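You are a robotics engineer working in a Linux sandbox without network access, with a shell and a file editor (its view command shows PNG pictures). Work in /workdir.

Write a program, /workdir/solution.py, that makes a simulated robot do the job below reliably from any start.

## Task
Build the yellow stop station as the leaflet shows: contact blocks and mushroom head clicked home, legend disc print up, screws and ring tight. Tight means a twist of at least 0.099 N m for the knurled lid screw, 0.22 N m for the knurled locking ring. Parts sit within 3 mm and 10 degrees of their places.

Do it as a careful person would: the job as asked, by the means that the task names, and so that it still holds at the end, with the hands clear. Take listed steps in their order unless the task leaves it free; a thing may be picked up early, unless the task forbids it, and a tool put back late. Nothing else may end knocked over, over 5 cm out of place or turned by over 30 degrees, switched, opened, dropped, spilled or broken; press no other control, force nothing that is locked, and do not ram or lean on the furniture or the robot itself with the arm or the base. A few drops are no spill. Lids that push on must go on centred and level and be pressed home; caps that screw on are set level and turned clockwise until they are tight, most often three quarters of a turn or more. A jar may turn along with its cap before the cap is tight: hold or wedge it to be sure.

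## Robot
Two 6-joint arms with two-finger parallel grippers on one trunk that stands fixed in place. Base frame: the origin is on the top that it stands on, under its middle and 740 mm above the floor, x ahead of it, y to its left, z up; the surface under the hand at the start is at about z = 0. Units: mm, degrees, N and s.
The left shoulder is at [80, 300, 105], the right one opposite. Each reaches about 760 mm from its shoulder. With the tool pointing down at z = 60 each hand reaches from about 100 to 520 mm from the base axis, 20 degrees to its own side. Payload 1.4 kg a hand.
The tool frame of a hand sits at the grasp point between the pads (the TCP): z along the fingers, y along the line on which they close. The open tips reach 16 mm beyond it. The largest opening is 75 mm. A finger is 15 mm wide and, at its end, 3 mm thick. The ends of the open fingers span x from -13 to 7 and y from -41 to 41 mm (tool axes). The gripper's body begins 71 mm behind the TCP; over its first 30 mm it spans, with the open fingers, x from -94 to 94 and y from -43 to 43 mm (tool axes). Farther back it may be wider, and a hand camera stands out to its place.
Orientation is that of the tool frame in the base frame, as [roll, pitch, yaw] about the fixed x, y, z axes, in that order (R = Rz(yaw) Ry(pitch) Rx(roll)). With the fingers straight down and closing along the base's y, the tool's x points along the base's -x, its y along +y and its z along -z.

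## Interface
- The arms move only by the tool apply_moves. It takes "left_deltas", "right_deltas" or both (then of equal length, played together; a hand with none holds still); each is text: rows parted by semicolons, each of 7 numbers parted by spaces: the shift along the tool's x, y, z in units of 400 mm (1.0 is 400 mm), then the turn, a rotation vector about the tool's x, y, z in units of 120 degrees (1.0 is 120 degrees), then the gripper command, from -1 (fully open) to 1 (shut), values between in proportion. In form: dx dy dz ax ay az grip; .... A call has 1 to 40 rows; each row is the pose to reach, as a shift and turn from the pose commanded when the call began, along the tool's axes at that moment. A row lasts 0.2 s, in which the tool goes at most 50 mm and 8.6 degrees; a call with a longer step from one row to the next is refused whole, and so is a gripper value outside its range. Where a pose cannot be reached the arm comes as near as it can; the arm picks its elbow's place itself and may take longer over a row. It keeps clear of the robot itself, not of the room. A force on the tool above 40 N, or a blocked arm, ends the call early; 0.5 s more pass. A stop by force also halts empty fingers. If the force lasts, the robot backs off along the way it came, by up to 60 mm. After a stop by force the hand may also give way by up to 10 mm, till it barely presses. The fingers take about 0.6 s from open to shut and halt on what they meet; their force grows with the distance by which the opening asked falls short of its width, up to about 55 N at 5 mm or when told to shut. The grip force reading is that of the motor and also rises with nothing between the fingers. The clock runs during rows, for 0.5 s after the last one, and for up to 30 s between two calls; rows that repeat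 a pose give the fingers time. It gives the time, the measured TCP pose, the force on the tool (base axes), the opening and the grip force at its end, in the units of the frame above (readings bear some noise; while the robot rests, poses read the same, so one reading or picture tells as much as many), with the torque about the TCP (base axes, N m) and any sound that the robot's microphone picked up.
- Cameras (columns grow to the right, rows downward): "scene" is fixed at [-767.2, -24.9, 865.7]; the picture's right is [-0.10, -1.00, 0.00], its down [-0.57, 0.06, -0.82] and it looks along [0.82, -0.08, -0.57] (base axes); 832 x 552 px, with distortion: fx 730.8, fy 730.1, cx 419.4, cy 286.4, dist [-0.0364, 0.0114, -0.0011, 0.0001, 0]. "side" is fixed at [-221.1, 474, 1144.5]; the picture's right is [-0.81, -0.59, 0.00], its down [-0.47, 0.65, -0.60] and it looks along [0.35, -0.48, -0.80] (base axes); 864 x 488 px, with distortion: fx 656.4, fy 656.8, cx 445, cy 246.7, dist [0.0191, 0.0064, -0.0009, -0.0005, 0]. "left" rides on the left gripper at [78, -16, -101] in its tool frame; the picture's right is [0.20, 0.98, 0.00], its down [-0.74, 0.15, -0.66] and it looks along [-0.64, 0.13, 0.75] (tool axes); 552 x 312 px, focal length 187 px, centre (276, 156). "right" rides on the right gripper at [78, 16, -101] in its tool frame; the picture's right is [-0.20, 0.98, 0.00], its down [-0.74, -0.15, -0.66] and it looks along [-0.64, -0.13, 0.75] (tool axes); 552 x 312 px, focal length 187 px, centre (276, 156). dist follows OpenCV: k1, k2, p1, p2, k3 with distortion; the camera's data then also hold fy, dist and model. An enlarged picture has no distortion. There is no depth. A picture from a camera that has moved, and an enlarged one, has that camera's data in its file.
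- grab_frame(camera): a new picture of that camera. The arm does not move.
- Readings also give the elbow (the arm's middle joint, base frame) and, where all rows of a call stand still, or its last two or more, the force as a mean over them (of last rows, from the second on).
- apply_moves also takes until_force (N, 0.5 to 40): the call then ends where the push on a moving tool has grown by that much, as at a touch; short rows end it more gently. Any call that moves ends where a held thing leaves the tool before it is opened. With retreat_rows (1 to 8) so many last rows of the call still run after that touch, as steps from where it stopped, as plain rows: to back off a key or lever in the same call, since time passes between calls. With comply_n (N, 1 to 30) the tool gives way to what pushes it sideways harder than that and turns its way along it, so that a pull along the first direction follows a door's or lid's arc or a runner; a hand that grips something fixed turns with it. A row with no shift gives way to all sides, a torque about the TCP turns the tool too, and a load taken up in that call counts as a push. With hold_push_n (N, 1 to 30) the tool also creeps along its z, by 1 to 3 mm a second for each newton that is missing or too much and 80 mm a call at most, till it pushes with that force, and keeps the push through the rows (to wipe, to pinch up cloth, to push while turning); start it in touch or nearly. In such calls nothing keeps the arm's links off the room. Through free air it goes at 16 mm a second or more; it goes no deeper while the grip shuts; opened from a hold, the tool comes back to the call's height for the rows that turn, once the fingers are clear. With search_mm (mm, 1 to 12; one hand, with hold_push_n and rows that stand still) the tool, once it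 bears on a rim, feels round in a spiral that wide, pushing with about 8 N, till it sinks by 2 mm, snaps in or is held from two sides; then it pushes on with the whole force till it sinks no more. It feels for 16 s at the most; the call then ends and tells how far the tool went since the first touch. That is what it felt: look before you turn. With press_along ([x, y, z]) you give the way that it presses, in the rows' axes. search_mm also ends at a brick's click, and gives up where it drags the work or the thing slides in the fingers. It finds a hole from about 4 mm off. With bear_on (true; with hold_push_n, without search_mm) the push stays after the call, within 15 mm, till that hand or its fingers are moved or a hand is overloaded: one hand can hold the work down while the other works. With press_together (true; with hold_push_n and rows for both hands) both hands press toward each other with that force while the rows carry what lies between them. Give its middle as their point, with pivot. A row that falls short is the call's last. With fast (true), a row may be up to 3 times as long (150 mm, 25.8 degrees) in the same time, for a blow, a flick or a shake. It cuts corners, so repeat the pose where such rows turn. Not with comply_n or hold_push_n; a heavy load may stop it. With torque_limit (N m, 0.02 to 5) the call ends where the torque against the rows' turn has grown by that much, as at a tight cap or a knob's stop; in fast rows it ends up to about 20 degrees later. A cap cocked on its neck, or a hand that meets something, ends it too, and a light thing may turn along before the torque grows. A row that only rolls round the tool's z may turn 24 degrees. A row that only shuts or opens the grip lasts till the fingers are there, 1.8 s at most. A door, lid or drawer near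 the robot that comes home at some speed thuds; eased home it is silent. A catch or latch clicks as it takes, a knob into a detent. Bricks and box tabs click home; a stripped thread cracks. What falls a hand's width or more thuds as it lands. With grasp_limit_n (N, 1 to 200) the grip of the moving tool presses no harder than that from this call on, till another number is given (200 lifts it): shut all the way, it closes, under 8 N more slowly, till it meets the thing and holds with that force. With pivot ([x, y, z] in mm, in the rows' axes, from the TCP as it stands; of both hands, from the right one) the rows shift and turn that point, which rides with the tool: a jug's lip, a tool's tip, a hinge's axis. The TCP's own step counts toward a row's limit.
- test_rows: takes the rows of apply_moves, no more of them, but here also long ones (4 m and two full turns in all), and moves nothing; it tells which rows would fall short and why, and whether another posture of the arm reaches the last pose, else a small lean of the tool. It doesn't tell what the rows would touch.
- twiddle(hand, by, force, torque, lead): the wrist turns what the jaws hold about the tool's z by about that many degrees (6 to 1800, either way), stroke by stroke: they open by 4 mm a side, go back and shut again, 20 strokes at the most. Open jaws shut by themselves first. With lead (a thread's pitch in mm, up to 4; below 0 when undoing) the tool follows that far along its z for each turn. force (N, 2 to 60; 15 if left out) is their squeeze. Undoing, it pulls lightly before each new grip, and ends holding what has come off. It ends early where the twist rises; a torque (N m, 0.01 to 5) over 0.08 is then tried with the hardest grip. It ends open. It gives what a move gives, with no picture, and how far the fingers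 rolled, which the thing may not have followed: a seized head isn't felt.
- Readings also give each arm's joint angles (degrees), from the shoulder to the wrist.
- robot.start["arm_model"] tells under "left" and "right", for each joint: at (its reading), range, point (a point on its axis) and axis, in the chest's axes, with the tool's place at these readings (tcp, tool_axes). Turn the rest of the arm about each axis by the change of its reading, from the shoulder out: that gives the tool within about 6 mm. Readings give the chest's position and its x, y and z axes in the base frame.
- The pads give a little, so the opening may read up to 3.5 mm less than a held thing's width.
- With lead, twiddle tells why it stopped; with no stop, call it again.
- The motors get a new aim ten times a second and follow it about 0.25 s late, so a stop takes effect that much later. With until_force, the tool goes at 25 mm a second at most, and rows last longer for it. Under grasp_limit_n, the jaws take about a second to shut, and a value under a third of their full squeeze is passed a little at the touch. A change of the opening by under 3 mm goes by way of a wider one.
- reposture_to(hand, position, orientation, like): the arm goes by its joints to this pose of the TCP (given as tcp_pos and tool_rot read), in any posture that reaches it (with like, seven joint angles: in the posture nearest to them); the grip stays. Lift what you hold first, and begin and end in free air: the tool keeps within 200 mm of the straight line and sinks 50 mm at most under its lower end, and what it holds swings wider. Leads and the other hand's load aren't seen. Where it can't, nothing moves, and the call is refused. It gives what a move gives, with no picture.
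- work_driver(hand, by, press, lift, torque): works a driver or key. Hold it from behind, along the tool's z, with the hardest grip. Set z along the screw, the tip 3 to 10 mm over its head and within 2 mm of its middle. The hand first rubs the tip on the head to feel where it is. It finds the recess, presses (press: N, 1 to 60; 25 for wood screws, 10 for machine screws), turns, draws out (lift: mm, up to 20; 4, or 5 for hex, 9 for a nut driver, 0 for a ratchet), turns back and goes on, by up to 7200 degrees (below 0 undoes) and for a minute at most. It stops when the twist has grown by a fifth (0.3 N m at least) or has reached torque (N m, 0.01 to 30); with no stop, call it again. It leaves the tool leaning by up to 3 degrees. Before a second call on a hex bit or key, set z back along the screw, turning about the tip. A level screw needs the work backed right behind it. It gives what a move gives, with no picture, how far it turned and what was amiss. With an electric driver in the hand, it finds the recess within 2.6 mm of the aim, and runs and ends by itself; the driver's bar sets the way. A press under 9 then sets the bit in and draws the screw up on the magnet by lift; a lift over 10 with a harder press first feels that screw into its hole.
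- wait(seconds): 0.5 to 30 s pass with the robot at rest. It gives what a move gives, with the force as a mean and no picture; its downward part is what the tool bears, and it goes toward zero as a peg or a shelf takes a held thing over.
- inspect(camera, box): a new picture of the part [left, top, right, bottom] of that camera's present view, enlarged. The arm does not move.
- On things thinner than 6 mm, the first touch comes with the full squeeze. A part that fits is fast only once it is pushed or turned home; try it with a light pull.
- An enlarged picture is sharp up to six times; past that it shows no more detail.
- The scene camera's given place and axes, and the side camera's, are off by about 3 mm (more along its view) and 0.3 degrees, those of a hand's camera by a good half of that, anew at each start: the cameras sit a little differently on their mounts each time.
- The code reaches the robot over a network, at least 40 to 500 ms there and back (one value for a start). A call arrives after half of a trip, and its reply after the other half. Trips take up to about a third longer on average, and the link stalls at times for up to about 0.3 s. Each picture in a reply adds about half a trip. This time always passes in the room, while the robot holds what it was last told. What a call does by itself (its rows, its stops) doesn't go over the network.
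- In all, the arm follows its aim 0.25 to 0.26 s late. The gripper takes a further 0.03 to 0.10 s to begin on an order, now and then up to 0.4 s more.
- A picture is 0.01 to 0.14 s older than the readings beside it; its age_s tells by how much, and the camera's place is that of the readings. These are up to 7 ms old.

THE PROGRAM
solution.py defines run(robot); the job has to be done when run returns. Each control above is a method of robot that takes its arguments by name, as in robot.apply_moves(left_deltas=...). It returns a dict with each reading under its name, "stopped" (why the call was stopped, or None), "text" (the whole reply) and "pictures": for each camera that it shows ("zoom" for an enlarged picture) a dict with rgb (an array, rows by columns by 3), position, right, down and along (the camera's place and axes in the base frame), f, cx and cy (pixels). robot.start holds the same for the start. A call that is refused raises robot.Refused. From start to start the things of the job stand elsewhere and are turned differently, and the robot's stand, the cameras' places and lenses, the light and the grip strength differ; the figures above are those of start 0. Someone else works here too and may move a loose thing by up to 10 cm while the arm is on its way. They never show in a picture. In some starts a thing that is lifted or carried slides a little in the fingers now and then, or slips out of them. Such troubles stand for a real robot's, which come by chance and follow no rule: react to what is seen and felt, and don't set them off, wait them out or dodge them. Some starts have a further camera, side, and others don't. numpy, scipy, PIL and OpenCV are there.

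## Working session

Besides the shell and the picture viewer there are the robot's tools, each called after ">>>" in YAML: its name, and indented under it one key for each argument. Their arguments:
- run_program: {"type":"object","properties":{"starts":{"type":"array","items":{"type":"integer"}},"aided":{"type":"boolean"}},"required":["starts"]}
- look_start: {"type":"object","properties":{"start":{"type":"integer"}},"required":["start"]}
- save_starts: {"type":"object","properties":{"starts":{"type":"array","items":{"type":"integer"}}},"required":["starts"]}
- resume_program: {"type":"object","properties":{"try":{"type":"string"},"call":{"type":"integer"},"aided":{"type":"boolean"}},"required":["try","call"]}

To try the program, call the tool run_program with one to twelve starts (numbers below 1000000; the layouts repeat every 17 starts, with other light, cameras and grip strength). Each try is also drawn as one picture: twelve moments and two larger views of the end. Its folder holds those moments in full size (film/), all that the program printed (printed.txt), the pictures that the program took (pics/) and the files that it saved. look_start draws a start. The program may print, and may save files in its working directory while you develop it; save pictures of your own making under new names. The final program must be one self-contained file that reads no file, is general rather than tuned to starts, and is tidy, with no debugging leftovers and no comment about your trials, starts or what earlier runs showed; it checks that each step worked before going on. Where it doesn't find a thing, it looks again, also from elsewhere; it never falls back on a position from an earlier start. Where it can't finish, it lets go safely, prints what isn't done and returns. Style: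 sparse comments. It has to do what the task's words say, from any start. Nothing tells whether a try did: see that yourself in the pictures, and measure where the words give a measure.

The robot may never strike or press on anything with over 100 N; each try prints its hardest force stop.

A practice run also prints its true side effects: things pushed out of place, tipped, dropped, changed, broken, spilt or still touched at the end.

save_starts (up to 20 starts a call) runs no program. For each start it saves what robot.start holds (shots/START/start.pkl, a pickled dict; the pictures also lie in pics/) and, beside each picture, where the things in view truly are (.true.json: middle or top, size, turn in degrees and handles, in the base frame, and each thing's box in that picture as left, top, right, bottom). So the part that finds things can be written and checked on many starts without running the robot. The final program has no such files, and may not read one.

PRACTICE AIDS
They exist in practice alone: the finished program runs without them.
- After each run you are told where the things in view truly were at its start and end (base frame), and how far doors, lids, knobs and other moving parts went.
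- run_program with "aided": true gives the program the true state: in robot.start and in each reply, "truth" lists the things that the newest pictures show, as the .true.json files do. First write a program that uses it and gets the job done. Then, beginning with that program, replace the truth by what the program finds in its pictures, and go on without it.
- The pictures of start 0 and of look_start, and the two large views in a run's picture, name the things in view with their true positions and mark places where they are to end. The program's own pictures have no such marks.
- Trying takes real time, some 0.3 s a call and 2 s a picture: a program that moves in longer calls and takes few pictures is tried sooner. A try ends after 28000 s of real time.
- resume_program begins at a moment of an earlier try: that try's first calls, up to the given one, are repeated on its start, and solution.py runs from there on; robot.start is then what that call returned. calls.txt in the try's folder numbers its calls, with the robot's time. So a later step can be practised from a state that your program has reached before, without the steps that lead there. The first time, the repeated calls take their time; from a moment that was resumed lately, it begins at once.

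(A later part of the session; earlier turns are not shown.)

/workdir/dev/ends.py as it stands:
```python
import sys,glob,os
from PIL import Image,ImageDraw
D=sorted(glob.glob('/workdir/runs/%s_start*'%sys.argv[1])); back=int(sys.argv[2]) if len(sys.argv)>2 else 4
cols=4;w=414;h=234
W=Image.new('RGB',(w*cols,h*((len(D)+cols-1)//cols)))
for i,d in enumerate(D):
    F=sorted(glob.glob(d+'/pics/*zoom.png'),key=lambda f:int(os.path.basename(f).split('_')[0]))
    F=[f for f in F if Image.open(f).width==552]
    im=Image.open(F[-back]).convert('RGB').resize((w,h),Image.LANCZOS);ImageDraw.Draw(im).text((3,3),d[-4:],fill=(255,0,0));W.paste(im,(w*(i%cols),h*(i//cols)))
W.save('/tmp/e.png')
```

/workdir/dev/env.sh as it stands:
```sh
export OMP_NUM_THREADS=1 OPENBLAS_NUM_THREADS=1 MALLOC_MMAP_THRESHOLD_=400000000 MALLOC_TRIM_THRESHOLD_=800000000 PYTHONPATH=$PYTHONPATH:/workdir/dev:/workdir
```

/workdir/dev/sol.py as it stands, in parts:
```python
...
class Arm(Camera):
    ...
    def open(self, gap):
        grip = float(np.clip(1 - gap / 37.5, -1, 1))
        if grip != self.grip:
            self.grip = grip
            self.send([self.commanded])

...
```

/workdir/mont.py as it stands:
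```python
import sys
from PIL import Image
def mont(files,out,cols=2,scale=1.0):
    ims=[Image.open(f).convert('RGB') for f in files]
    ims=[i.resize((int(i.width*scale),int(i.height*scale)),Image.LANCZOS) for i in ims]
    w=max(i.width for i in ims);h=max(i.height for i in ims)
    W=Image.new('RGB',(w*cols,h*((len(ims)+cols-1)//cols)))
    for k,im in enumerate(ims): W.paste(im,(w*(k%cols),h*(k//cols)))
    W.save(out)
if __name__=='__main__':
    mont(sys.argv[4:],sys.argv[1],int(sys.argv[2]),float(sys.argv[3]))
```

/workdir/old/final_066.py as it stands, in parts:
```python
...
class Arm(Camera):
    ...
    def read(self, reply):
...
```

>>> run_program:
  starts: [6024,6025,6026,6027,6028,7001,7004,7007,7010,7013,7016,7019]

```text
start 6024: the program ran to its end; ended at 1189 s after 752 calls; force stops 0; side effects: none; picture: runs/071_start6024/film.png
truly, at the start (base frame, mm): stop station base middle [282.0, -148.0, 24.0], turned -47.0 degrees; cable grommet middle [426.0, -131.0, 10.0], turned -138.0 degrees; cable grommet middle [73.0, 40.0, 10.0], turned -117.0 degrees; stop station lid middle [370.0, -382.0, 30.0], turned 141.0 degrees; legend disc middle [489.0, -288.0, 31.0], turned -54.0 degrees; contact block middle [140.0, -12.0, 22.0], turned 168.0 degrees; contact block middle [126.0, -217.0, 22.0], turned -128.0 degrees; contact block middle [168.0, -300.0, 22.0], turned -10.0 degrees; knurled lid screw middle [565.0, -245.0, 8.0], turned -116.0 degrees; knurled lid screw middle [655.0, -213.0, 8.0], turned 44.0 degrees; knurled locking ring middle [288.0, -296.0, 5.0], turned -63.0 degrees; mushroom head middle [104.0, -117.0, 11.0], turned -147.0 degrees; screw holder middle [462.0, -252.0, 18.0], turned -54.0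 degrees; stop station leaflet middle [493.0, 14.0, 133.0], turned -46.0 degrees
truly, at the end (base frame, mm): stop station base middle [282.0, -149.0, 24.0], turned -47.0 degrees; cable grommet middle [306.0, -175.0, 32.0], turned 134.0 degrees; cable grommet middle [257.0, -123.0, 32.0], turned 132.0 degrees; stop station lid middle [282.0, -149.0, 73.0], turned 132.0 degrees; legend disc middle [281.0, -148.0, 78.0], turned -17.0 degrees; contact block middle [293.0, -161.0, 35.0], turned -47.0 degrees; contact block middle [282.0, -149.0, 35.0], turned 133.0 degrees; knurled lid screw middle [321.0, -151.0, 67.0], turned 100.0 degrees; knurled lid screw middle [243.0, -146.0, 67.0], turned 59.0 degrees; knurled locking ring middle [282.0, -149.0, 84.0], turned -28.0 degrees; mushroom head middle [282.0, -149.0, 104.0], turned 167.0 degrees; screw holder middle [462.0, -252.0, 18.0], turned -54.0 degrees; stop station leaflet middle [493.0, 14.0, 133.0], turned -46.0 degrees
the mushroom head is not where it should be; trying again

start 6025: the program ran to its end; ended at 940 s after 598 calls; force stops 0; side effects: none; picture: runs/071_start6025/film.png
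truly, at the start (base frame, mm): stop station base middle [329.0, -306.0, 24.0], turned 177.0 degrees; cable grommet middle [365.0, -156.0, 10.0], turned -105.0 degrees; cable grommet middle [433.0, -88.0, 10.0], turned 9.0 degrees; stop station lid middle [403.0, -493.0, 30.0], turned -110.0 degrees; legend disc middle [606.0, -383.0, 31.0], turned -24.0 degrees; contact block middle [495.0, -258.0, 22.0], turned -38.0 degrees; contact block middle [294.0, -139.0, 22.0], turned -64.0 degrees; contact block middle [140.0, -3.0, 22.0], turned 143.0 degrees; knurled lid screw middle [561.0, -231.0, 8.0], turned 151.0 degrees; knurled lid screw middle [510.0, -154.0, 8.0], turned 109.0 degrees; knurled locking ring middle [535.0, -467.0, 5.0], turned -167.0 degrees; mushroom head middle [285.0, -59.0, 11.0], turned -49.0 degrees; screw holder middle [565.0, -365.0, 18.0], turned -24.0 degrees; stop station leaflet middle [582.0, -1.0, 133.0], turned -45.0 degrees
truly, at the end (base frame, mm): stop station base middle [329.0, -307.0, 24.0], turned 177.0 degrees; cable grommet middle [364.0, -309.0, 32.0], turned 177.0 degrees; cable grommet middle [293.0, -305.0, 32.0], turned -3.0 degrees; stop station lid middle [329.0, -307.0, 73.0], turned -3.0 degrees; legend disc middle [329.0, -307.0, 78.0], turned -2.0 degrees; contact block middle [312.0, -306.0, 35.0], turned -3.0 degrees; contact block middle [329.0, -307.0, 35.0], turned 177.0 degrees; contact block middle [346.0, -308.0, 35.0], turned -3.0 degrees; knurled lid screw middle [299.0, -332.0, 67.0], turned 42.0 degrees; knurled lid screw middle [358.0, -282.0, 67.0], turned 86.0 degrees; knurled locking ring middle [329.0, -307.0, 84.0], turned -134.0 degrees; mushroom head middle [329.0, -307.0, 104.0],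 turned -81.0 degrees; screw holder middle [565.0, -365.0, 18.0], turned -24.0 degrees; stop station leaflet middle [582.0, -1.0, 133.0], turned -45.0 degrees

start 6026: the program ran to its end; ended at 1146 s after 653 calls; force stops 0; side effects: none; picture: runs/071_start6026/film.png
truly, at the start (base frame, mm): stop station base middle [282.0, 74.0, 24.0], turned -121.0 degrees; cable grommet middle [378.0, 215.0, 10.0], turned 171.0 degrees; cable grommet middle [398.0, 95.0, 10.0], turned 49.0 degrees; stop station lid middle [443.0, -248.0, 30.0], turned -46.0 degrees; legend disc middle [432.0, -126.0, 31.0], turned -93.0 degrees; contact block middle [186.0, 219.0, 22.0], turned -171.0 degrees; contact block middle [470.0, 376.0, 22.0], turned -21.0 degrees; contact block middle [312.0, 265.0, 22.0], turned -54.0 degrees; knurled lid screw middle [165.0, -100.0, 8.0], turned 100.0 degrees; knurled lid screw middle [340.0, -133.0, 8.0], turned 110.0 degrees; knurled locking ring middle [326.0, -227.0, 5.0], turned -39.0 degrees; mushroom head middle [427.0, 251.0, 11.0], turned -13.0 degrees; screw holder middle [434.0, -81.0, 18.0], turned -93.0 degrees; stop station leaflet middle [584.0, 120.0, 133.0], turned -87.0 degrees
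truly, at the end (base frame, mm): stop station base middle [281.0, 74.0, 24.0], turned -120.0 degrees; cable grommet middle [298.0, 104.0, 32.0], turned -120.0 degrees; cable grommet middle [263.0, 43.0, 32.0], turned -120.0 degrees; stop station lid middle [281.0, 74.0, 73.0], turned 60.0 degrees; legend disc middle [281.0, 74.0, 78.0], turned -44.0 degrees; contact block middle [289.0, 88.0, 35.0], turned -120.0 degrees; contact block middle [281.0, 74.0, 35.0], turned -120.0 degrees; contact block middle [272.0, 59.0, 35.0], turned -121.0 degrees; knurled lid screw middle [272.0, 111.0, 67.0], turned 15.0 degrees; knurled lid screw middle [290.0, 36.0, 67.0], turned 0.0 degrees; knurled locking ring middle [281.0, 74.0, 84.0], turned -20.0 degrees; mushroom head middle [281.0, 74.0, 104.0], turned -43.0 degrees; screw holder middle [434.0, -81.0, 18.0], turned -93.0 degrees

start 6027: the program ran to its end; ended at 1056 s after 670 calls; force stops 0; side effects: none; picture: runs/071_start6027/film.png
truly, at the start (base frame, mm): stop station base middle [305.0, 83.0, 24.0], turned 73.0 degrees; cable grommet middle [451.0, 148.0, 10.0], turned 71.0 degrees; cable grommet middle [204.0, 317.0, 10.0], turned -145.0 degrees; stop station lid middle [321.0, -208.0, 30.0], turned -87.0 degrees; legend disc middle [453.0, -119.0, 31.0], turned -85.0 degrees; contact block middle [204.0, 253.0, 22.0], turned 163.0 degrees; contact block middle [288.0, 380.0, 22.0], turned 149.0 degrees; contact block middle [186.0, -1.0, 22.0], turned -28.0 degrees; knurled lid screw middle [440.0, 106.0, 8.0], turned -76.0 degrees; knurled lid screw middle [155.0, -189.0, 8.0], turned -28.0 degrees; knurled locking ring middle [343.0, -96.0, 5.0], turned 64.0 degrees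; mushroom head middle [176.0, 378.0, 11.0], turned 47.0 degrees; screw holder middle [448.0, -74.0, 18.0], turned -85.0 degrees; stop station leaflet middle [610.0, 84.0, 133.0], turned -89.0 degrees
truly, at the end (base frame, mm): stop station base middle [305.0, 83.0, 24.0], turned 73.0 degrees; cable grommet middle [294.0, 49.0, 32.0], turned 73.0 degrees; cable grommet middle [315.0, 117.0, 32.0], turned -107.0 degrees; stop station lid middle [304.0, 84.0, 73.0], turned -107.0 degrees; legend disc middle [304.0, 84.0, 78.0], turned -57.0 degrees; contact block middle [300.0, 67.0, 35.0], turned 73.0 degrees; contact block middle [305.0, 83.0, 35.0], turned 73.0 degrees; contact block middle [310.0, 100.0, 35.0], turned -107.0 degrees; knurled lid screw middle [287.0, 118.0, 67.0], turned 13.0 degrees; knurled lid screw middle [322.0, 49.0, 67.0], turned 97.0 degrees; knurled locking ring middle [304.0, 84.0, 84.0], turned 93.0 degrees; mushroom head middle [305.0, 84.0, 104.0], turned -46.0 degrees; screw holder middle [448.0, -74.0, 18.0], turned -85.0 degrees

start 6028: the program ran to its end; ended at 923 s after 588 calls; force stops 0; side effects: none; picture: runs/071_start6028/film.png
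truly, at the start (base frame, mm): stop station base middle [400.0, -129.0, 24.0], turned 72.0 degrees; cable grommet middle [239.0, -86.0, 10.0], turned 14.0 degrees; cable grommet middle [305.0, -24.0, 10.0], turned -150.0 degrees; stop station lid middle [382.0, -464.0, 30.0], turned -145.0 degrees; legend disc middle [601.0, -388.0, 31.0], turned -60.0 degrees; contact block middle [210.0, -11.0, 22.0], turned -47.0 degrees; contact block middle [79.0, -131.0, 22.0], turned 149.0 degrees; contact block middle [323.0, -232.0, 22.0], turned 159.0 degrees; knurled lid screw middle [451.0, -273.0, 8.0], turned -18.0 degrees; knurled lid screw middle [580.0, -193.0, 8.0], turned 66.0 degrees; knurled locking ring middle [356.0, -341.0, 5.0], turned 23.0 degrees; mushroom head middle [273.0, -284.0, 11.0], turned 80.0 degrees; screw holder middle [578.0, -349.0, 18.0], turned -60.0 degrees; stop station leaflet middle [606.0, -17.0, 133.0], turned -45.0 degrees
truly, at the end (base frame, mm): stop station base middle [399.0, -129.0, 24.0], turned 72.0 degrees; cable grommet middle [389.0, -163.0, 32.0], turned 72.0 degrees; cable grommet middle [410.0, -96.0, 32.0], turned -108.0 degrees; stop station lid middle [399.0, -130.0, 73.0], turned -108.0 degrees; legend disc middle [399.0, -130.0, 78.0], turned -49.0 degrees; contact block middle [405.0, -113.0, 35.0], turned -108.0 degrees; contact block middle [399.0, -129.0, 35.0], turned 72.0 degrees; contact block middle [394.0, -145.0, 35.0], turned -107.0 degrees; knurled lid screw middle [417.0, -164.0, 67.0], turned 73.0 degrees; knurled lid screw middle [382.0, -94.0, 67.0], turned 77.0 degrees; knurled locking ring middle [399.0, -130.0, 84.0], turned 56.0 degrees; mushroom head middle [399.0, -130.0, 104.0], turned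 123.0 degrees; screw holder middle [580.0, -349.0, 18.0], turned -60.0 degrees

start 7001: the program ran to its end; ended at 988 s after 638 calls; force stops 0; side effects: none; picture: runs/071_start7001/film.png
truly, at the start (base frame, mm): stop station base middle [259.0, -305.0, 24.0], turned -130.0 degrees; cable grommet middle [270.0, -12.0, 10.0], turned -55.0 degrees; cable grommet middle [345.0, -13.0, 10.0], turned 134.0 degrees; stop station lid middle [381.0, -372.0, 30.0], turned -132.0 degrees; legend disc middle [524.0, -259.0, 31.0], turned -32.0 degrees; contact block middle [368.0, -108.0, 22.0], turned -14.0 degrees; contact block middle [370.0, -268.0, 22.0], turned 35.0 degrees; contact block middle [229.0, -155.0, 22.0], turned 169.0 degrees; knurled lid screw middle [604.0, -446.0, 8.0], turned -56.0 degrees; knurled lid screw middle [318.0, -183.0, 8.0], turned -49.0 degrees; knurled locking ring middle [488.0, -480.0, 5.0], turned -169.0 degrees; mushroom head middle [68.0, 92.0, 11.0], turned 28.0 degrees; screw holder middle [486.0, -235.0, 18.0], turned -32.0 degrees; stop station leaflet middle [603.0, -10.0, 133.0], turned -45.0 degrees
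truly, at the end (base frame, mm): stop station base middle [259.0, -306.0, 24.0], turned -129.0 degrees; cable grommet middle [281.0, -278.0, 32.0], turned -129.0 degrees; cable grommet middle [236.0, -333.0, 32.0], turned -130.0 degrees; stop station lid middle [259.0, -305.0, 73.0], turned -130.0 degrees; legend disc middle [258.0, -306.0, 78.0], turned 1.0 degrees; contact block middle [269.0, -292.0, 35.0], turned 51.0 degrees; contact block middle [259.0, -306.0, 35.0], turned 51.0 degrees; contact block middle [248.0, -319.0, 35.0], turned -129.0 degrees; knurled lid screw middle [262.0, -344.0, 67.0], turned 33.0 degrees; knurled lid screw middle [255.0, -267.0, 67.0], turned 39.0 degrees; knurled locking ring middle [259.0, -305.0, 84.0], turned -145.0 degrees; mushroom head middle [259.0, -305.0, 104.0], turned -73.0 degrees; screw holder middle [486.0, -235.0, 18.0], turned -32.0 degrees

start 7004: the program ran to its end; ended at 1109 s after 712 calls; force stops 0; side effects: none; picture: runs/071_start7004/film.png
truly, at the start (base frame, mm): stop station base middle [303.0, -132.0, 24.0], turned -140.0 degrees; cable grommet middle [180.0, -248.0, 10.0], turned 58.0 degrees; cable grommet middle [343.0, 2.0, 10.0], turned 125.0 degrees; stop station lid middle [305.0, -316.0, 30.0], turned -141.0 degrees; legend disc middle [547.0, -170.0, 31.0], turned -50.0 degrees; contact block middle [188.0, 37.0, 22.0], turned -18.0 degrees; contact block middle [244.0, -24.0, 22.0], turned -46.0 degrees; contact block middle [137.0, -93.0, 22.0], turned 30.0 degrees; knurled lid screw middle [114.0, -204.0, 8.0], turned 25.0 degrees; knurled lid screw middle [487.0, -312.0, 8.0], turned 166.0 degrees; knurled locking ring middle [393.0, -243.0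, 5.0], turned 101.0 degrees; mushroom head middle [104.0, 41.0, 11.0], turned -49.0 degrees; screw holder middle [519.0, -135.0, 18.0], turned -50.0 degrees; stop station leaflet middle [525.0, 63.0, 133.0], turned -45.0 degrees
truly, at the end (base frame, mm): stop station base middle [303.0, -131.0, 24.0], turned -140.0 degrees; cable grommet middle [276.0, -154.0, 32.0], turned -140.0 degrees; cable grommet middle [331.0, -109.0, 32.0], turned 40.0 degrees; stop station lid middle [303.0, -131.0, 73.0], turned -141.0 degrees; legend disc middle [303.0, -132.0, 78.0], turned -22.0 degrees; contact block middle [316.0, -121.0, 35.0], turned 40.0 degrees; contact block middle [303.0, -131.0, 35.0], turned -140.0 degrees; contact block middle [290.0, -142.0, 35.0], turned 40.0 degrees; knurled lid screw middle [299.0, -170.0, 67.0], turned 80.0 degrees; knurled lid screw middle [308.0, -93.0, 67.0], turned 114.0 degrees; knurled locking ring middle [303.0, -131.0, 84.0], turned 102.0 degrees; mushroom head middle [303.0, -131.0, 104.0], turned -100.0 degrees; stop station leaflet middle [525.0, 63.0, 133.0], turned -45.0 degrees; screw holder middle [519.0, -135.0, 18.0], turned -50.0 degrees
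the screw is not where it should be; trying again
the arm was stopped on its way; trying again
the arm was stopped on its way; trying again
the hand doesn't get to the screw; trying again

start 7007: the program ran to its end; ended at 1294 s after 640 calls; force stops 0; side effects: none; picture: runs/071_start7007/film.png
truly, at the start (base frame, mm): stop station base middle [380.0, -214.0, 24.0], turned 47.0 degrees; cable grommet middle [440.0, -133.0, 10.0], turned -3.0 degrees; cable grommet middle [239.0, -36.0, 10.0], turned 127.0 degrees; stop station lid middle [459.0, -444.0, 30.0], turned 30.0 degrees; legend disc middle [576.0, -224.0, 31.0], turned -57.0 degrees; contact block middle [323.0, 17.0, 22.0], turned -90.0 degrees; contact block middle [230.0, -163.0, 22.0], turned 19.0 degrees; contact block middle [291.0, -38.0, 22.0], turned 157.0 degrees; knurled lid screw middle [443.0, -54.0, 8.0], turned 10.0 degrees; knurled lid screw middle [303.0, -128.0, 8.0], turned -99.0 degrees; knurled locking ring middle [608.0, -407.0, 5.0], turned 108.0 degrees; mushroom head middle [70.0, -77.0, 11.0], turned -7.0 degrees; screw holder middle [551.0, -186.0, 18.0], turned -57.0 degrees; stop station leaflet middle [563.0, 18.0, 133.0], turned -46.0 degrees
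truly, at the end (base frame, mm): stop station base middle [380.0, -214.0, 24.0], turned 46.0 degrees; cable grommet middle [404.0, -188.0, 32.0], turned 45.0 degrees; cable grommet middle [355.0, -239.0, 32.0], turned 47.0 degrees; stop station lid middle [380.0, -214.0, 73.0], turned 46.0 degrees; legend disc middle [380.0, -214.0, 78.0], turned -8.0 degrees; contact block middle [392.0, -202.0, 35.0], turned -133.0 degrees; contact block middle [380.0, -214.0, 35.0], turned 47.0 degrees; contact block middle [368.0, -226.0, 35.0], turned -133.0 degrees; knurled lid screw middle [380.0, -253.0, 67.0], turned 76.0 degrees; knurled lid screw middle [380.0, -175.0, 67.0], turned 81.0 degrees; knurled locking ring middle [380.0, -214.0, 84.0], turned 131.0 degrees; mushroom head middle [380.0, -214.0, 104.0], turned -34.0 degrees; screw holder middle [551.0, -186.0, 18.0], turned -57.0 degrees; stop station leaflet middle [563.0, 18.0, 133.0], turned -46.0 degrees
the legend disc slipped out of the fingers; trying again

start 7010: the program ran to its end; ended at 1196 s after 713 calls; force stops 0; side effects: none; picture: runs/071_start7010/film.png
truly, at the start (base frame, mm): stop station base middle [282.0, -148.0, 24.0], turned -47.0 degrees; cable grommet middle [426.0, -131.0, 10.0], turned -138.0 degrees; cable grommet middle [73.0, 40.0, 10.0], turned -117.0 degrees; stop station lid middle [370.0, -382.0, 30.0], turned 141.0 degrees; legend disc middle [489.0, -288.0, 31.0], turned -54.0 degrees; contact block middle [140.0, -12.0, 22.0], turned 168.0 degrees; contact block middle [126.0, -217.0, 22.0], turned -128.0 degrees; contact block middle [168.0, -300.0, 22.0], turned -10.0 degrees; knurled lid screw middle [565.0, -245.0, 8.0], turned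 -116.0 degrees; knurled lid screw middle [655.0, -213.0, 8.0], turned 44.0 degrees; knurled locking ring middle [288.0, -296.0, 5.0], turned -63.0 degrees; mushroom head middle [104.0, -117.0, 11.0], turned -147.0 degrees; screw holder middle [462.0, -252.0, 18.0], turned -54.0 degrees; stop station leaflet middle [493.0, 14.0, 133.0], turned -46.0 degrees
truly, at the end (base frame, mm): stop station base middle [282.0, -149.0, 24.0], turned -47.0 degrees; cable grommet middle [306.0, -175.0, 32.0], turned 133.0 degrees; cable grommet middle [258.0, -123.0, 32.0], turned -47.0 degrees; stop station lid middle [282.0, -149.0, 73.0], turned 133.0 degrees; legend disc middle [281.0, -149.0, 78.0], turned -11.0 degrees; contact block middle [293.0, -162.0, 35.0], turned -47.0 degrees; contact block middle [282.0, -149.0, 35.0], turned 133.0 degrees; knurled lid screw middle [321.0, -151.0, 67.0], turned 98.0 degrees; knurled lid screw middle [243.0, -147.0, 67.0], turned 76.0 degrees; knurled locking ring middle [282.0, -149.0, 84.0], turned -47.0 degrees; mushroom head middle [282.0, -149.0, 104.0], turned -179.0 degrees; screw holder middle [462.0, -252.0, 18.0], turned -54.0 degrees; stop station leaflet middle [493.0, 14.0, 133.0], turned -46.0 degrees

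start 7013: the program ran to its end; ended at 1131 s after 708 calls; force stops 0; side effects: none; picture: runs/071_start7013/film.png
truly, at the start (base frame, mm): stop station base middle [305.0, 83.0, 24.0], turned 73.0 degrees; cable grommet middle [451.0, 148.0, 10.0], turned 71.0 degrees; cable grommet middle [204.0, 317.0, 10.0], turned -145.0 degrees; stop station lid middle [321.0, -208.0, 30.0], turned -87.0 degrees; legend disc middle [453.0, -119.0, 31.0], turned -85.0 degrees; contact block middle [204.0, 253.0, 22.0], turned 163.0 degrees; contact block middle [288.0, 380.0, 22.0], turned 149.0 degrees; contact block middle [186.0, -1.0, 22.0], turned -28.0 degrees; knurled lid screw middle [440.0, 106.0, 8.0], turned -76.0 degrees; knurled lid screw middle [155.0, -189.0, 8.0], turned -28.0 degrees; knurled locking ring middle [343.0, -96.0, 5.0], turned 64.0 degrees; mushroom head middle [176.0, 378.0, 11.0], turned 47.0 degrees; screw holder middle [448.0, -74.0, 18.0], turned -85.0 degrees; stop station leaflet middle [610.0, 84.0, 133.0], turned -89.0 degrees
truly, at the end (base frame, mm): stop station base middle [305.0, 83.0, 24.0], turned 72.0 degrees; cable grommet middle [294.0, 49.0, 32.0], turned 72.0 degrees; cable grommet middle [316.0, 117.0, 32.0], turned -108.0 degrees; stop station lid middle [305.0, 83.0, 73.0], turned -108.0 degrees; legend disc middle [305.0, 84.0, 78.0], turned -56.0 degrees; contact block middle [300.0, 67.0, 35.0], turned 72.0 degrees; contact block middle [305.0, 83.0, 35.0], turned 72.0 degrees; contact block middle [310.0, 99.0, 35.0], turned -107.0 degrees; knurled lid screw middle [288.0, 118.0, 67.0], turned 41.0 degrees; knurled lid screw middle [322.0, 48.0, 67.0], turned 76.0 degrees;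 knurled locking ring middle [305.0, 83.0, 84.0], turned 93.0 degrees; mushroom head middle [305.0, 83.0, 104.0], turned -61.0 degrees; screw holder middle [448.0, -74.0, 18.0], turned -85.0 degrees
the screw is not where it should be; trying again

start 7016: the program ran to its end; ended at 1269 s after 630 calls; force stops 0; side effects: none; picture: runs/071_start7016/film.png
truly, at the start (base frame, mm): stop station base middle [288.0, -193.0, 24.0], turned -47.0 degrees; cable grommet middle [217.0, -44.0, 10.0], turned -117.0 degrees; cable grommet middle [115.0, 60.0, 10.0], turned -80.0 degrees; stop station lid middle [279.0, -409.0, 30.0], turned 149.0 degrees; legend disc middle [507.0, -387.0, 31.0], turned -70.0 degrees; contact block middle [290.0, -45.0, 22.0], turned 75.0 degrees; contact block middle [303.0, -3.0, 22.0], turned 27.0 degrees; contact block middle [89.0, -73.0, 22.0], turned -69.0 degrees; knurled lid screw middle [204.0, -295.0, 8.0], turned 125.0 degrees; knurled lid screw middle [339.0, -539.0, 8.0], turned 152.0 degrees; knurled locking ring middle [401.0, -126.0, 5.0], turned 128.0 degrees; mushroom head middle [175.0, -73.0, 11.0], turned 60.0 degrees; screw holder middle [492.0, -345.0, 18.0], turned -70.0 degrees; stop station leaflet middle [490.0, 0.0, 133.0], turned -45.0 degrees
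truly, at the end (base frame, mm): stop station base middle [287.0, -195.0, 24.0], turned -48.0 degrees; cable grommet middle [311.0, -221.0, 32.0], turned 132.0 degrees; cable grommet middle [263.0, -169.0, 32.0], turned -48.0 degrees; stop station lid middle [287.0, -194.0, 73.0], turned 132.0 degrees; legend disc middle [287.0, -194.0, 78.0], turned -43.0 degrees; contact block middle [276.0, -182.0, 35.0], turned -47.0 degrees; contact block middle [287.0, -195.0, 35.0], turned -47.0 degrees; contact block middle [299.0, -207.0, 35.0], turned 132.0 degrees; knurled lid screw middle [326.0, -197.0, 67.0], turned 121.0 degrees; knurled lid screw middle [248.0, -192.0, 67.0], turned 63.0 degrees; knurled locking ring middle [287.0, -194.0, 84.0], turned 112.0 degrees; mushroom head middle [287.0, -194.0, 104.0], turned -1.0 degrees; screw holder middle [492.0, -345.0, 18.0], turned -70.0 degrees; stop station leaflet middle [490.0, 0.0, 133.0], turned -45.0 degrees

start 7019: the program ran to its end; ended at 1051 s after 655 calls; force stops 0; side effects: none; picture: runs/071_start7019/film.png
truly, at the start (base frame, mm): stop station base middle [378.0, -187.0, 24.0], turned -45.0 degrees; cable grommet middle [547.0, -156.0, 10.0], turned 147.0 degrees; cable grommet middle [410.0, -46.0, 10.0], turned 10.0 degrees; stop station lid middle [417.0, -453.0, 30.0], turned -19.0 degrees; legend disc middle [577.0, -294.0, 31.0], turned -40.0 degrees; contact block middle [236.0, -14.0, 22.0], turned 112.0 degrees; contact block middle [501.0, -129.0, 22.0], turned -10.0 degrees; contact block middle [439.0, -90.0, 22.0], turned 98.0 degrees; knurled lid screw middle [314.0, -106.0, 8.0], turned 143.0 degrees; knurled lid screw middle [733.0, -292.0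, 8.0], turned 148.0 degrees; knurled locking ring middle [536.0, -363.0, 5.0], turned 159.0 degrees; mushroom head middle [344.0, -14.0, 11.0], turned -171.0 degrees; screw holder middle [542.0, -265.0, 18.0], turned -40.0 degrees; stop station leaflet middle [610.0, -31.0, 133.0], turned -48.0 degrees
truly, at the end (base frame, mm): stop station base middle [378.0, -188.0, 24.0], turned -45.0 degrees; cable grommet middle [353.0, -163.0, 32.0], turned 135.0 degrees; cable grommet middle [403.0, -213.0, 32.0], turned -45.0 degrees; stop station lid middle [378.0, -188.0, 73.0], turned -45.0 degrees; legend disc middle [377.0, -188.0, 78.0], turned -23.0 degrees; contact block middle [390.0, -200.0, 35.0], turned -45.0 degrees; contact block middle [378.0, -188.0, 35.0], turned -45.0 degrees; contact block middle [366.0, -176.0, 35.0], turned -44.0 degrees; knurled lid screw middle [417.0, -188.0, 67.0], turned 91.0 degrees; knurled lid screw middle [339.0, -187.0, 67.0], turned 122.0 degrees; knurled locking ring middle [378.0, -188.0, 84.0], turned 167.0 degrees; mushroom head middle [378.0, -188.0, 104.0], turned 157.0 degrees; screw holder middle [542.0, -265.0, 18.0], turned -40.0 degrees
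the screw was not grasped; trying again
```

```bash
cd /workdir && . dev/env.sh && python3 dev/ends.py 071 4 && cat > dev/sheet.py <<'E'
import sys,glob,os,json
from PIL import Image,ImageDraw
d=sys.argv[1] if '/' in sys.argv[1] else sorted(glob.glob('/workdir/runs/*start'+sys.argv[1]))[-1]; t0,t1,n=float(sys.argv[2]),float(sys.argv[3]),int(sys.argv[4]); cols=int(sys.argv[5]) if len(sys.argv)>5 else 4
C=[(int(l.split()[0]),float(l.split()[1])) for l in open(d+'/calls.txt') if 'inspect' in l]
F=sorted(glob.glob(d+'/pics/*zoom.png'),key=lambda f:int(os.path.basename(f).split('_')[0]))
F=[(f,k,t) for f,(k,t) in zip(F,C) if t0<=t<=t1 and (len(sys.argv)>6 or Image.open(f).width==552)]
F=[F[round(i*(len(F)-1)/max(n-1,1))] for i in range(n)] if len(F)>n else F
w=1656//cols;h=w*312//552
W=Image.new('RGB',(w*cols,h*((len(F)+cols-1)//cols)))
for i,(f,k,t) in enumerate(F):
    im=Image.open(f).convert('RGB').resize((w,h),Image.LANCZOS);ImageDraw.Draw(im).text((3,3),'%d t=%.0f'%(k,t),fill=(255,0,0));W.paste(im,(w*(i%cols),h*(i//cols)))
W.save(os.environ.get('OUT','/tmp/m.png'))
E
OUT=/tmp/a.png python3 dev/sheet.py 6024 230 420 12 6; OUT=/tmp/b.png python3 dev/sheet.py 7010 230 420 12 6; python3 mont.py /tmp/ab.png 1 1 /tmp/a.png /tmp/b.png; python3 dev/sheet.py 7004 330 720 30 6
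```

```text
(no output)
```

View /tmp/e.png

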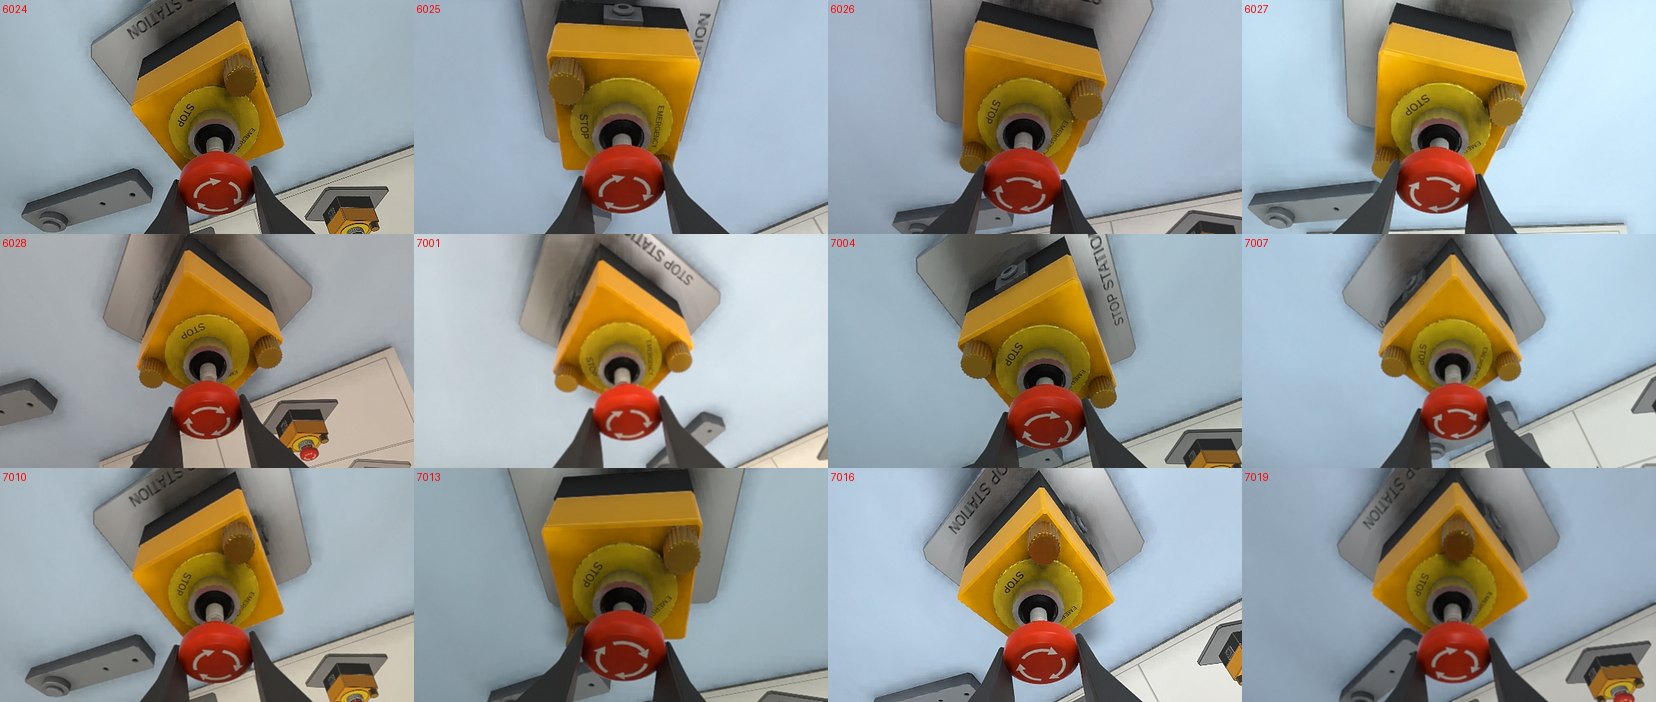

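View /tmp/ab.png

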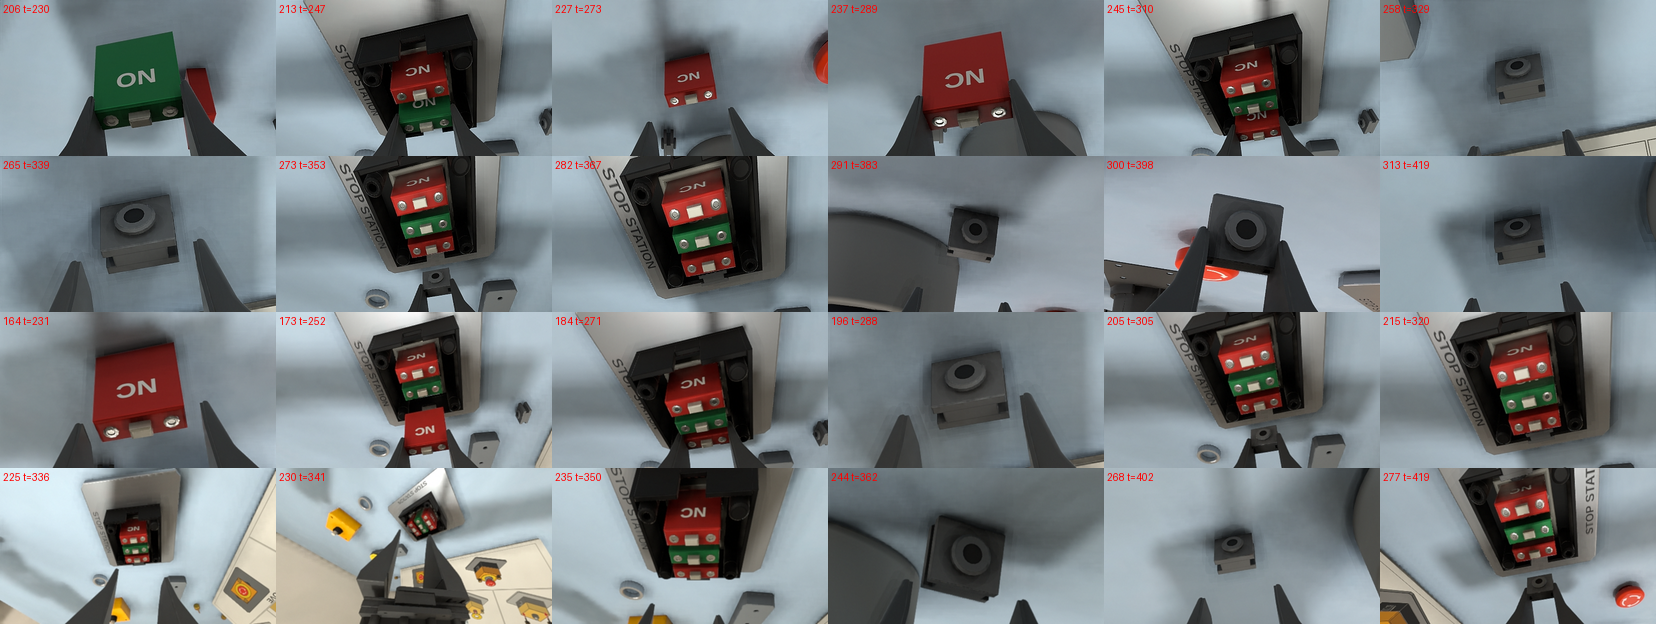

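View /tmp/m.png

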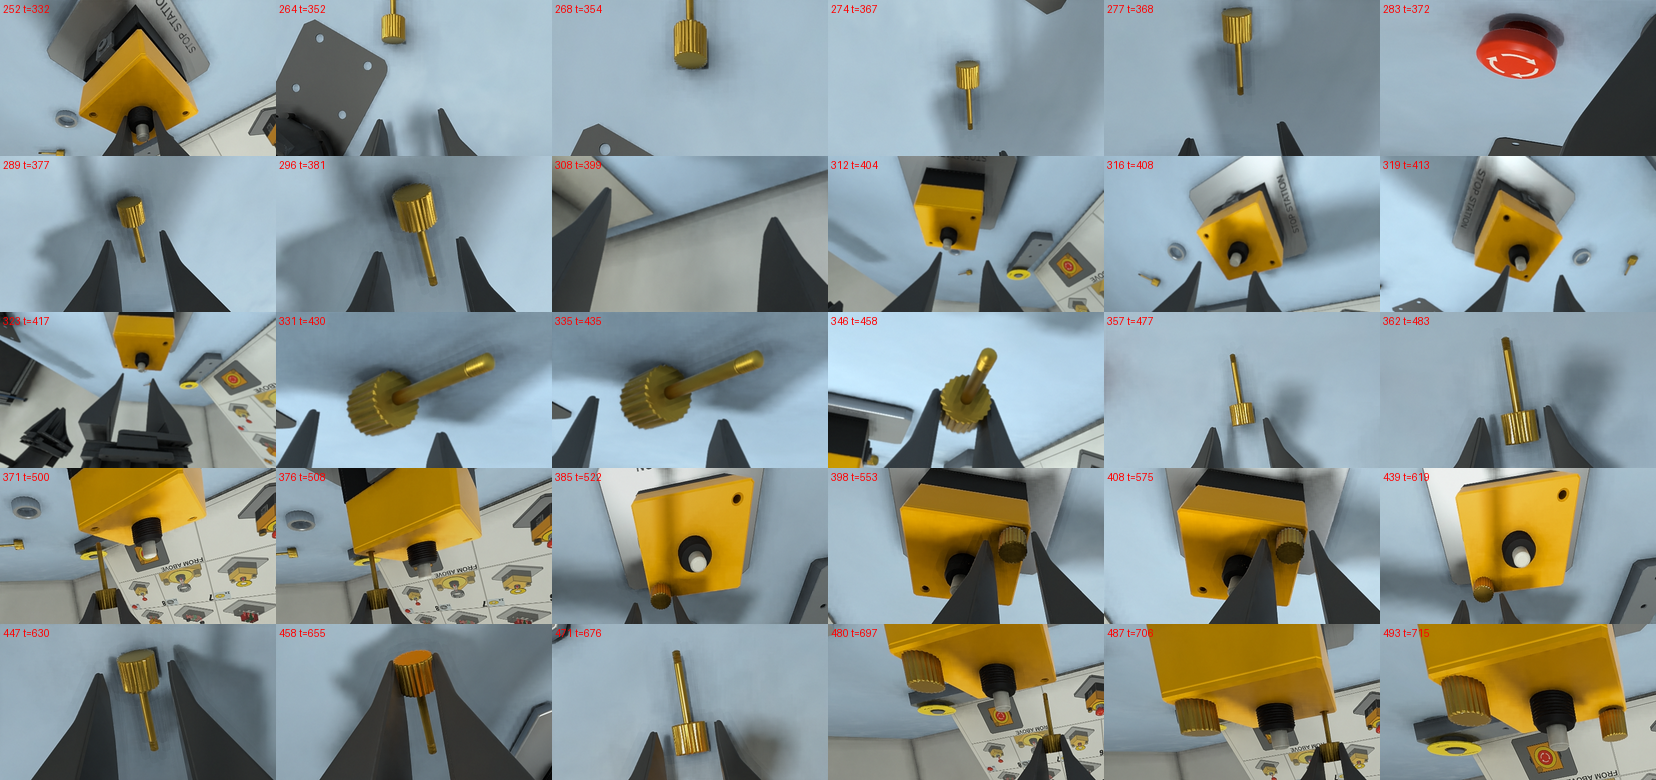

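```bash
cd /workdir && . dev/env.sh && sed -n 258,304p runs/071_start7004/calls.txt | grep -v inspect | tr '\n' ';'; OUT=/tmp/a.png python3 dev/sheet.py 7007 800 990 18 6; OUT=/tmp/b.png python3 dev/sheet.py runs/066_start6018 380 620 18 6; python3 mont.py /tmp/ab.png 1 1 /tmp/a.png /tmp/b.png
```

```text
258 343.1 s apply_moves;259 344.6 s apply_moves;262 351.0 s apply_moves;263 351.8 s apply_moves;266 353.5 s apply_moves;271 364.4 s apply_moves;272 366.8 s apply_moves;281 371.6 s apply_moves;287 376.5 s apply_moves;288 377.3 s apply_moves;290 378.3 s apply_moves;291 379.1 s apply_moves;293 380.0 s apply_moves;295 380.9 s apply_moves;297 382.1 s apply_moves;298 382.9 s apply_moves;299 383.6 s apply_moves;300 384.4 s apply_moves;301 386.8 s apply_moves;
```

View /tmp/ab.png

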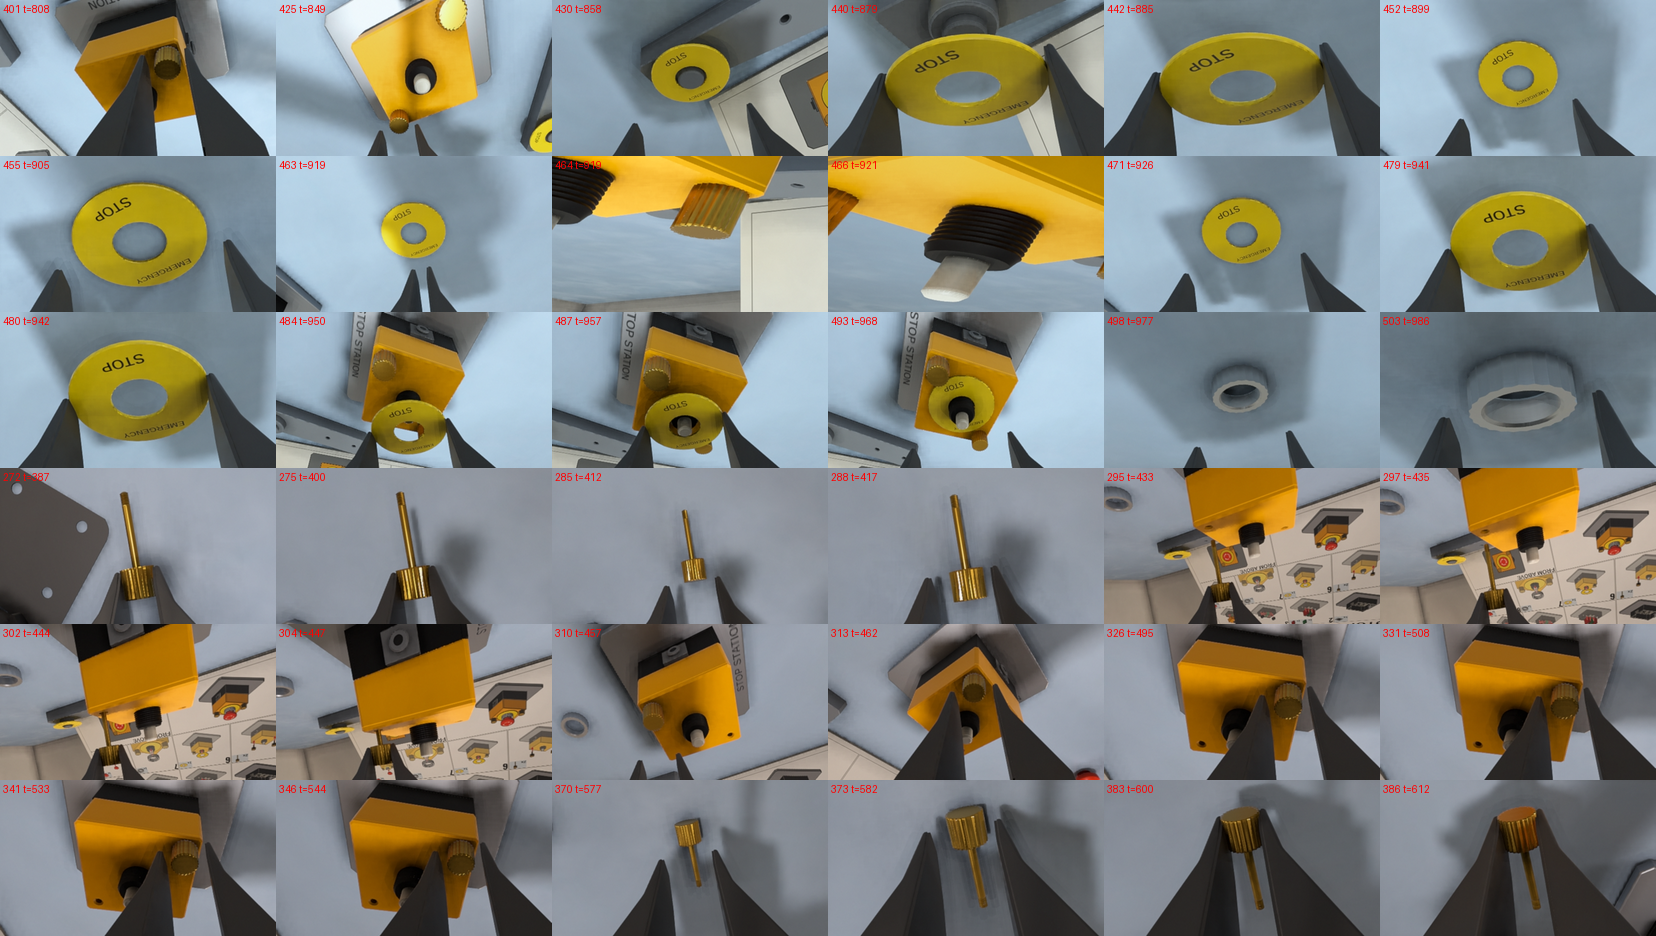

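```bash
cd /workdir && cat > solution.py <<'E'
def run(robot):
    print(robot.start["stopped"], "|", robot.start["right_contact_force"], "|", robot.start["text"][:600])
E
```

```text
(no output)
```

>>> resume_program:
  try: "071_start7004"
  call: 272

```text
start 7004: the program ran to its end; ended at 367 s after 0 calls; force stops 0; side effects: none; picture: runs/072_start7004/film.png
truly, at the start (base frame, mm): stop station base middle [303.0, -132.0, 24.0], turned -140.0 degrees; cable grommet middle [180.0, -248.0, 10.0], turned 58.0 degrees; cable grommet middle [343.0, 2.0, 10.0], turned 125.0 degrees; stop station lid middle [305.0, -316.0, 30.0], turned -141.0 degrees; legend disc middle [547.0, -170.0, 31.0], turned -50.0 degrees; contact block middle [188.0, 37.0, 22.0], turned -18.0 degrees; contact block middle [244.0, -24.0, 22.0], turned -46.0 degrees; contact block middle [137.0, -93.0, 22.0], turned 30.0 degrees; knurled lid screw middle [114.0, -204.0, 8.0], turned 25.0 degrees; knurled lid screw middle [487.0, -312.0, 8.0], turned 166.0 degrees; knurled locking ring middle [393.0, -243.0, 5.0], turned 101.0 degrees; mushroom head middle [104.0, 41.0, 11.0], turned -49.0 degrees; screw holder middle [519.0, -135.0, 18.0], turned -50.0 degrees; stop station leaflet middle [525.0, 63.0, 133.0], turned -45.0 degrees
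truly, at the end (base frame, mm): stop station base middle [303.0, -132.0, 24.0], turned -140.0 degrees; cable grommet middle [276.0, -155.0, 32.0], turned -140.0 degrees; cable grommet middle [331.0, -109.0, 32.0], turned 40.0 degrees; stop station lid middle [303.0, -132.0, 73.0], turned -140.0 degrees; legend disc middle [547.0, -170.0, 31.0], turned -50.0 degrees; contact block middle [316.0, -121.0, 35.0], turned 40.0 degrees; contact block middle [303.0, -132.0, 35.0], turned -140.0 degrees; contact block middle [290.0, -143.0, 35.0], turned 40.0 degrees; knurled lid screw middle [50.0, -133.0, 8.0], turned 30.0 degrees; knurled lid screw middle [487.0, -312.0, 8.0], turned 166.0 degrees; knurled locking ring middle [393.0, -243.0, 5.0], turned 101.0 degrees; mushroom head middle [104.0, 41.0, 11.0], turned -49.0 degrees; stop station leaflet middle [525.0, 63.0, 133.0], turned -45.0 degrees
None | [0.9, -0.7, -2.0] | clock: 366.8
left_tcp_pos: [258.7, 299.6, 154.1]
left_tool_rot: [-179.3, 22.0, -179.2]
left_contact_force: [1.0, -0.2, -0.4]
left_ft_torque: [0.01, -0.01, 0.03]
left_finger_gap: 9.9
left_grasp_force: 0.0
left_joint angles: [-0.5, -26.4, 0.0, 118.3, 66.1, 89.4, 0.3]
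left_elbow: [-36.2, 298.0, 340.6]
right_tcp_pos: [78.2, -170.4, 122.4]
right_tool_rot: [175.8, -2.6, -54.0]
right_contact_force: [0.9, -0.7, -2.0]
right_ft_torque: [0.05, -0.05, 0.03]
right_finger_gap: 30.7
right_grasp_force: 0.1
right_joint angles: [90.7, -19.4, 0.0, 121.8, 82.2, 88.1, -35.2]
right_elbow: [58.5, -368.4, 356.4]
righ
```

```bash
cd /workdir && cp old/final_066.py solution.py && cmp solution.py runs/071_start7019/solution.py && echo restored && . dev/env.sh && python3 dev/sheet.py runs/066_start6018 315 388 18 6
```

```text
restored
```

View /tmp/m.png

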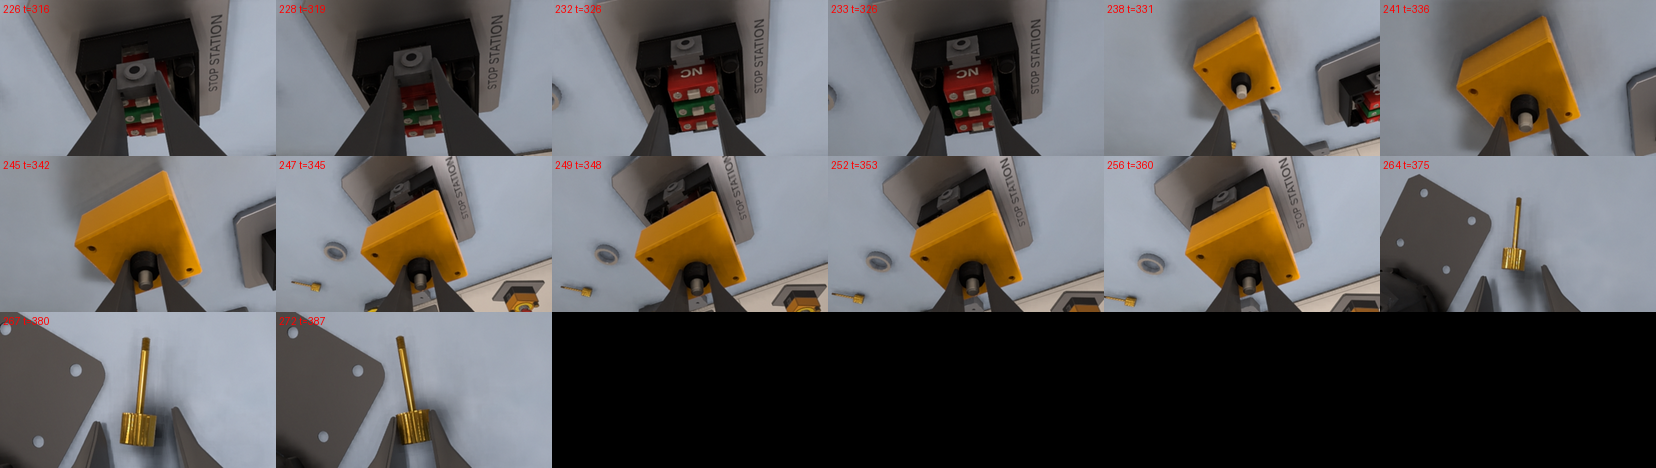

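```bash
cd /workdir && cmp solution.py old/final_066.py && cmp solution.py runs/071_start7019/solution.py && cmp solution.py runs/066_start6012/solution.py && echo "solution.py is the file that was tried" && . dev/env.sh && python3 -c "import ast;ast.parse(open('solution.py').read());print('parses')" && python3 dev/sheet.py runs/066_start6018 595 760 24 6
```

```text
solution.py is the file that was tried
parses
```

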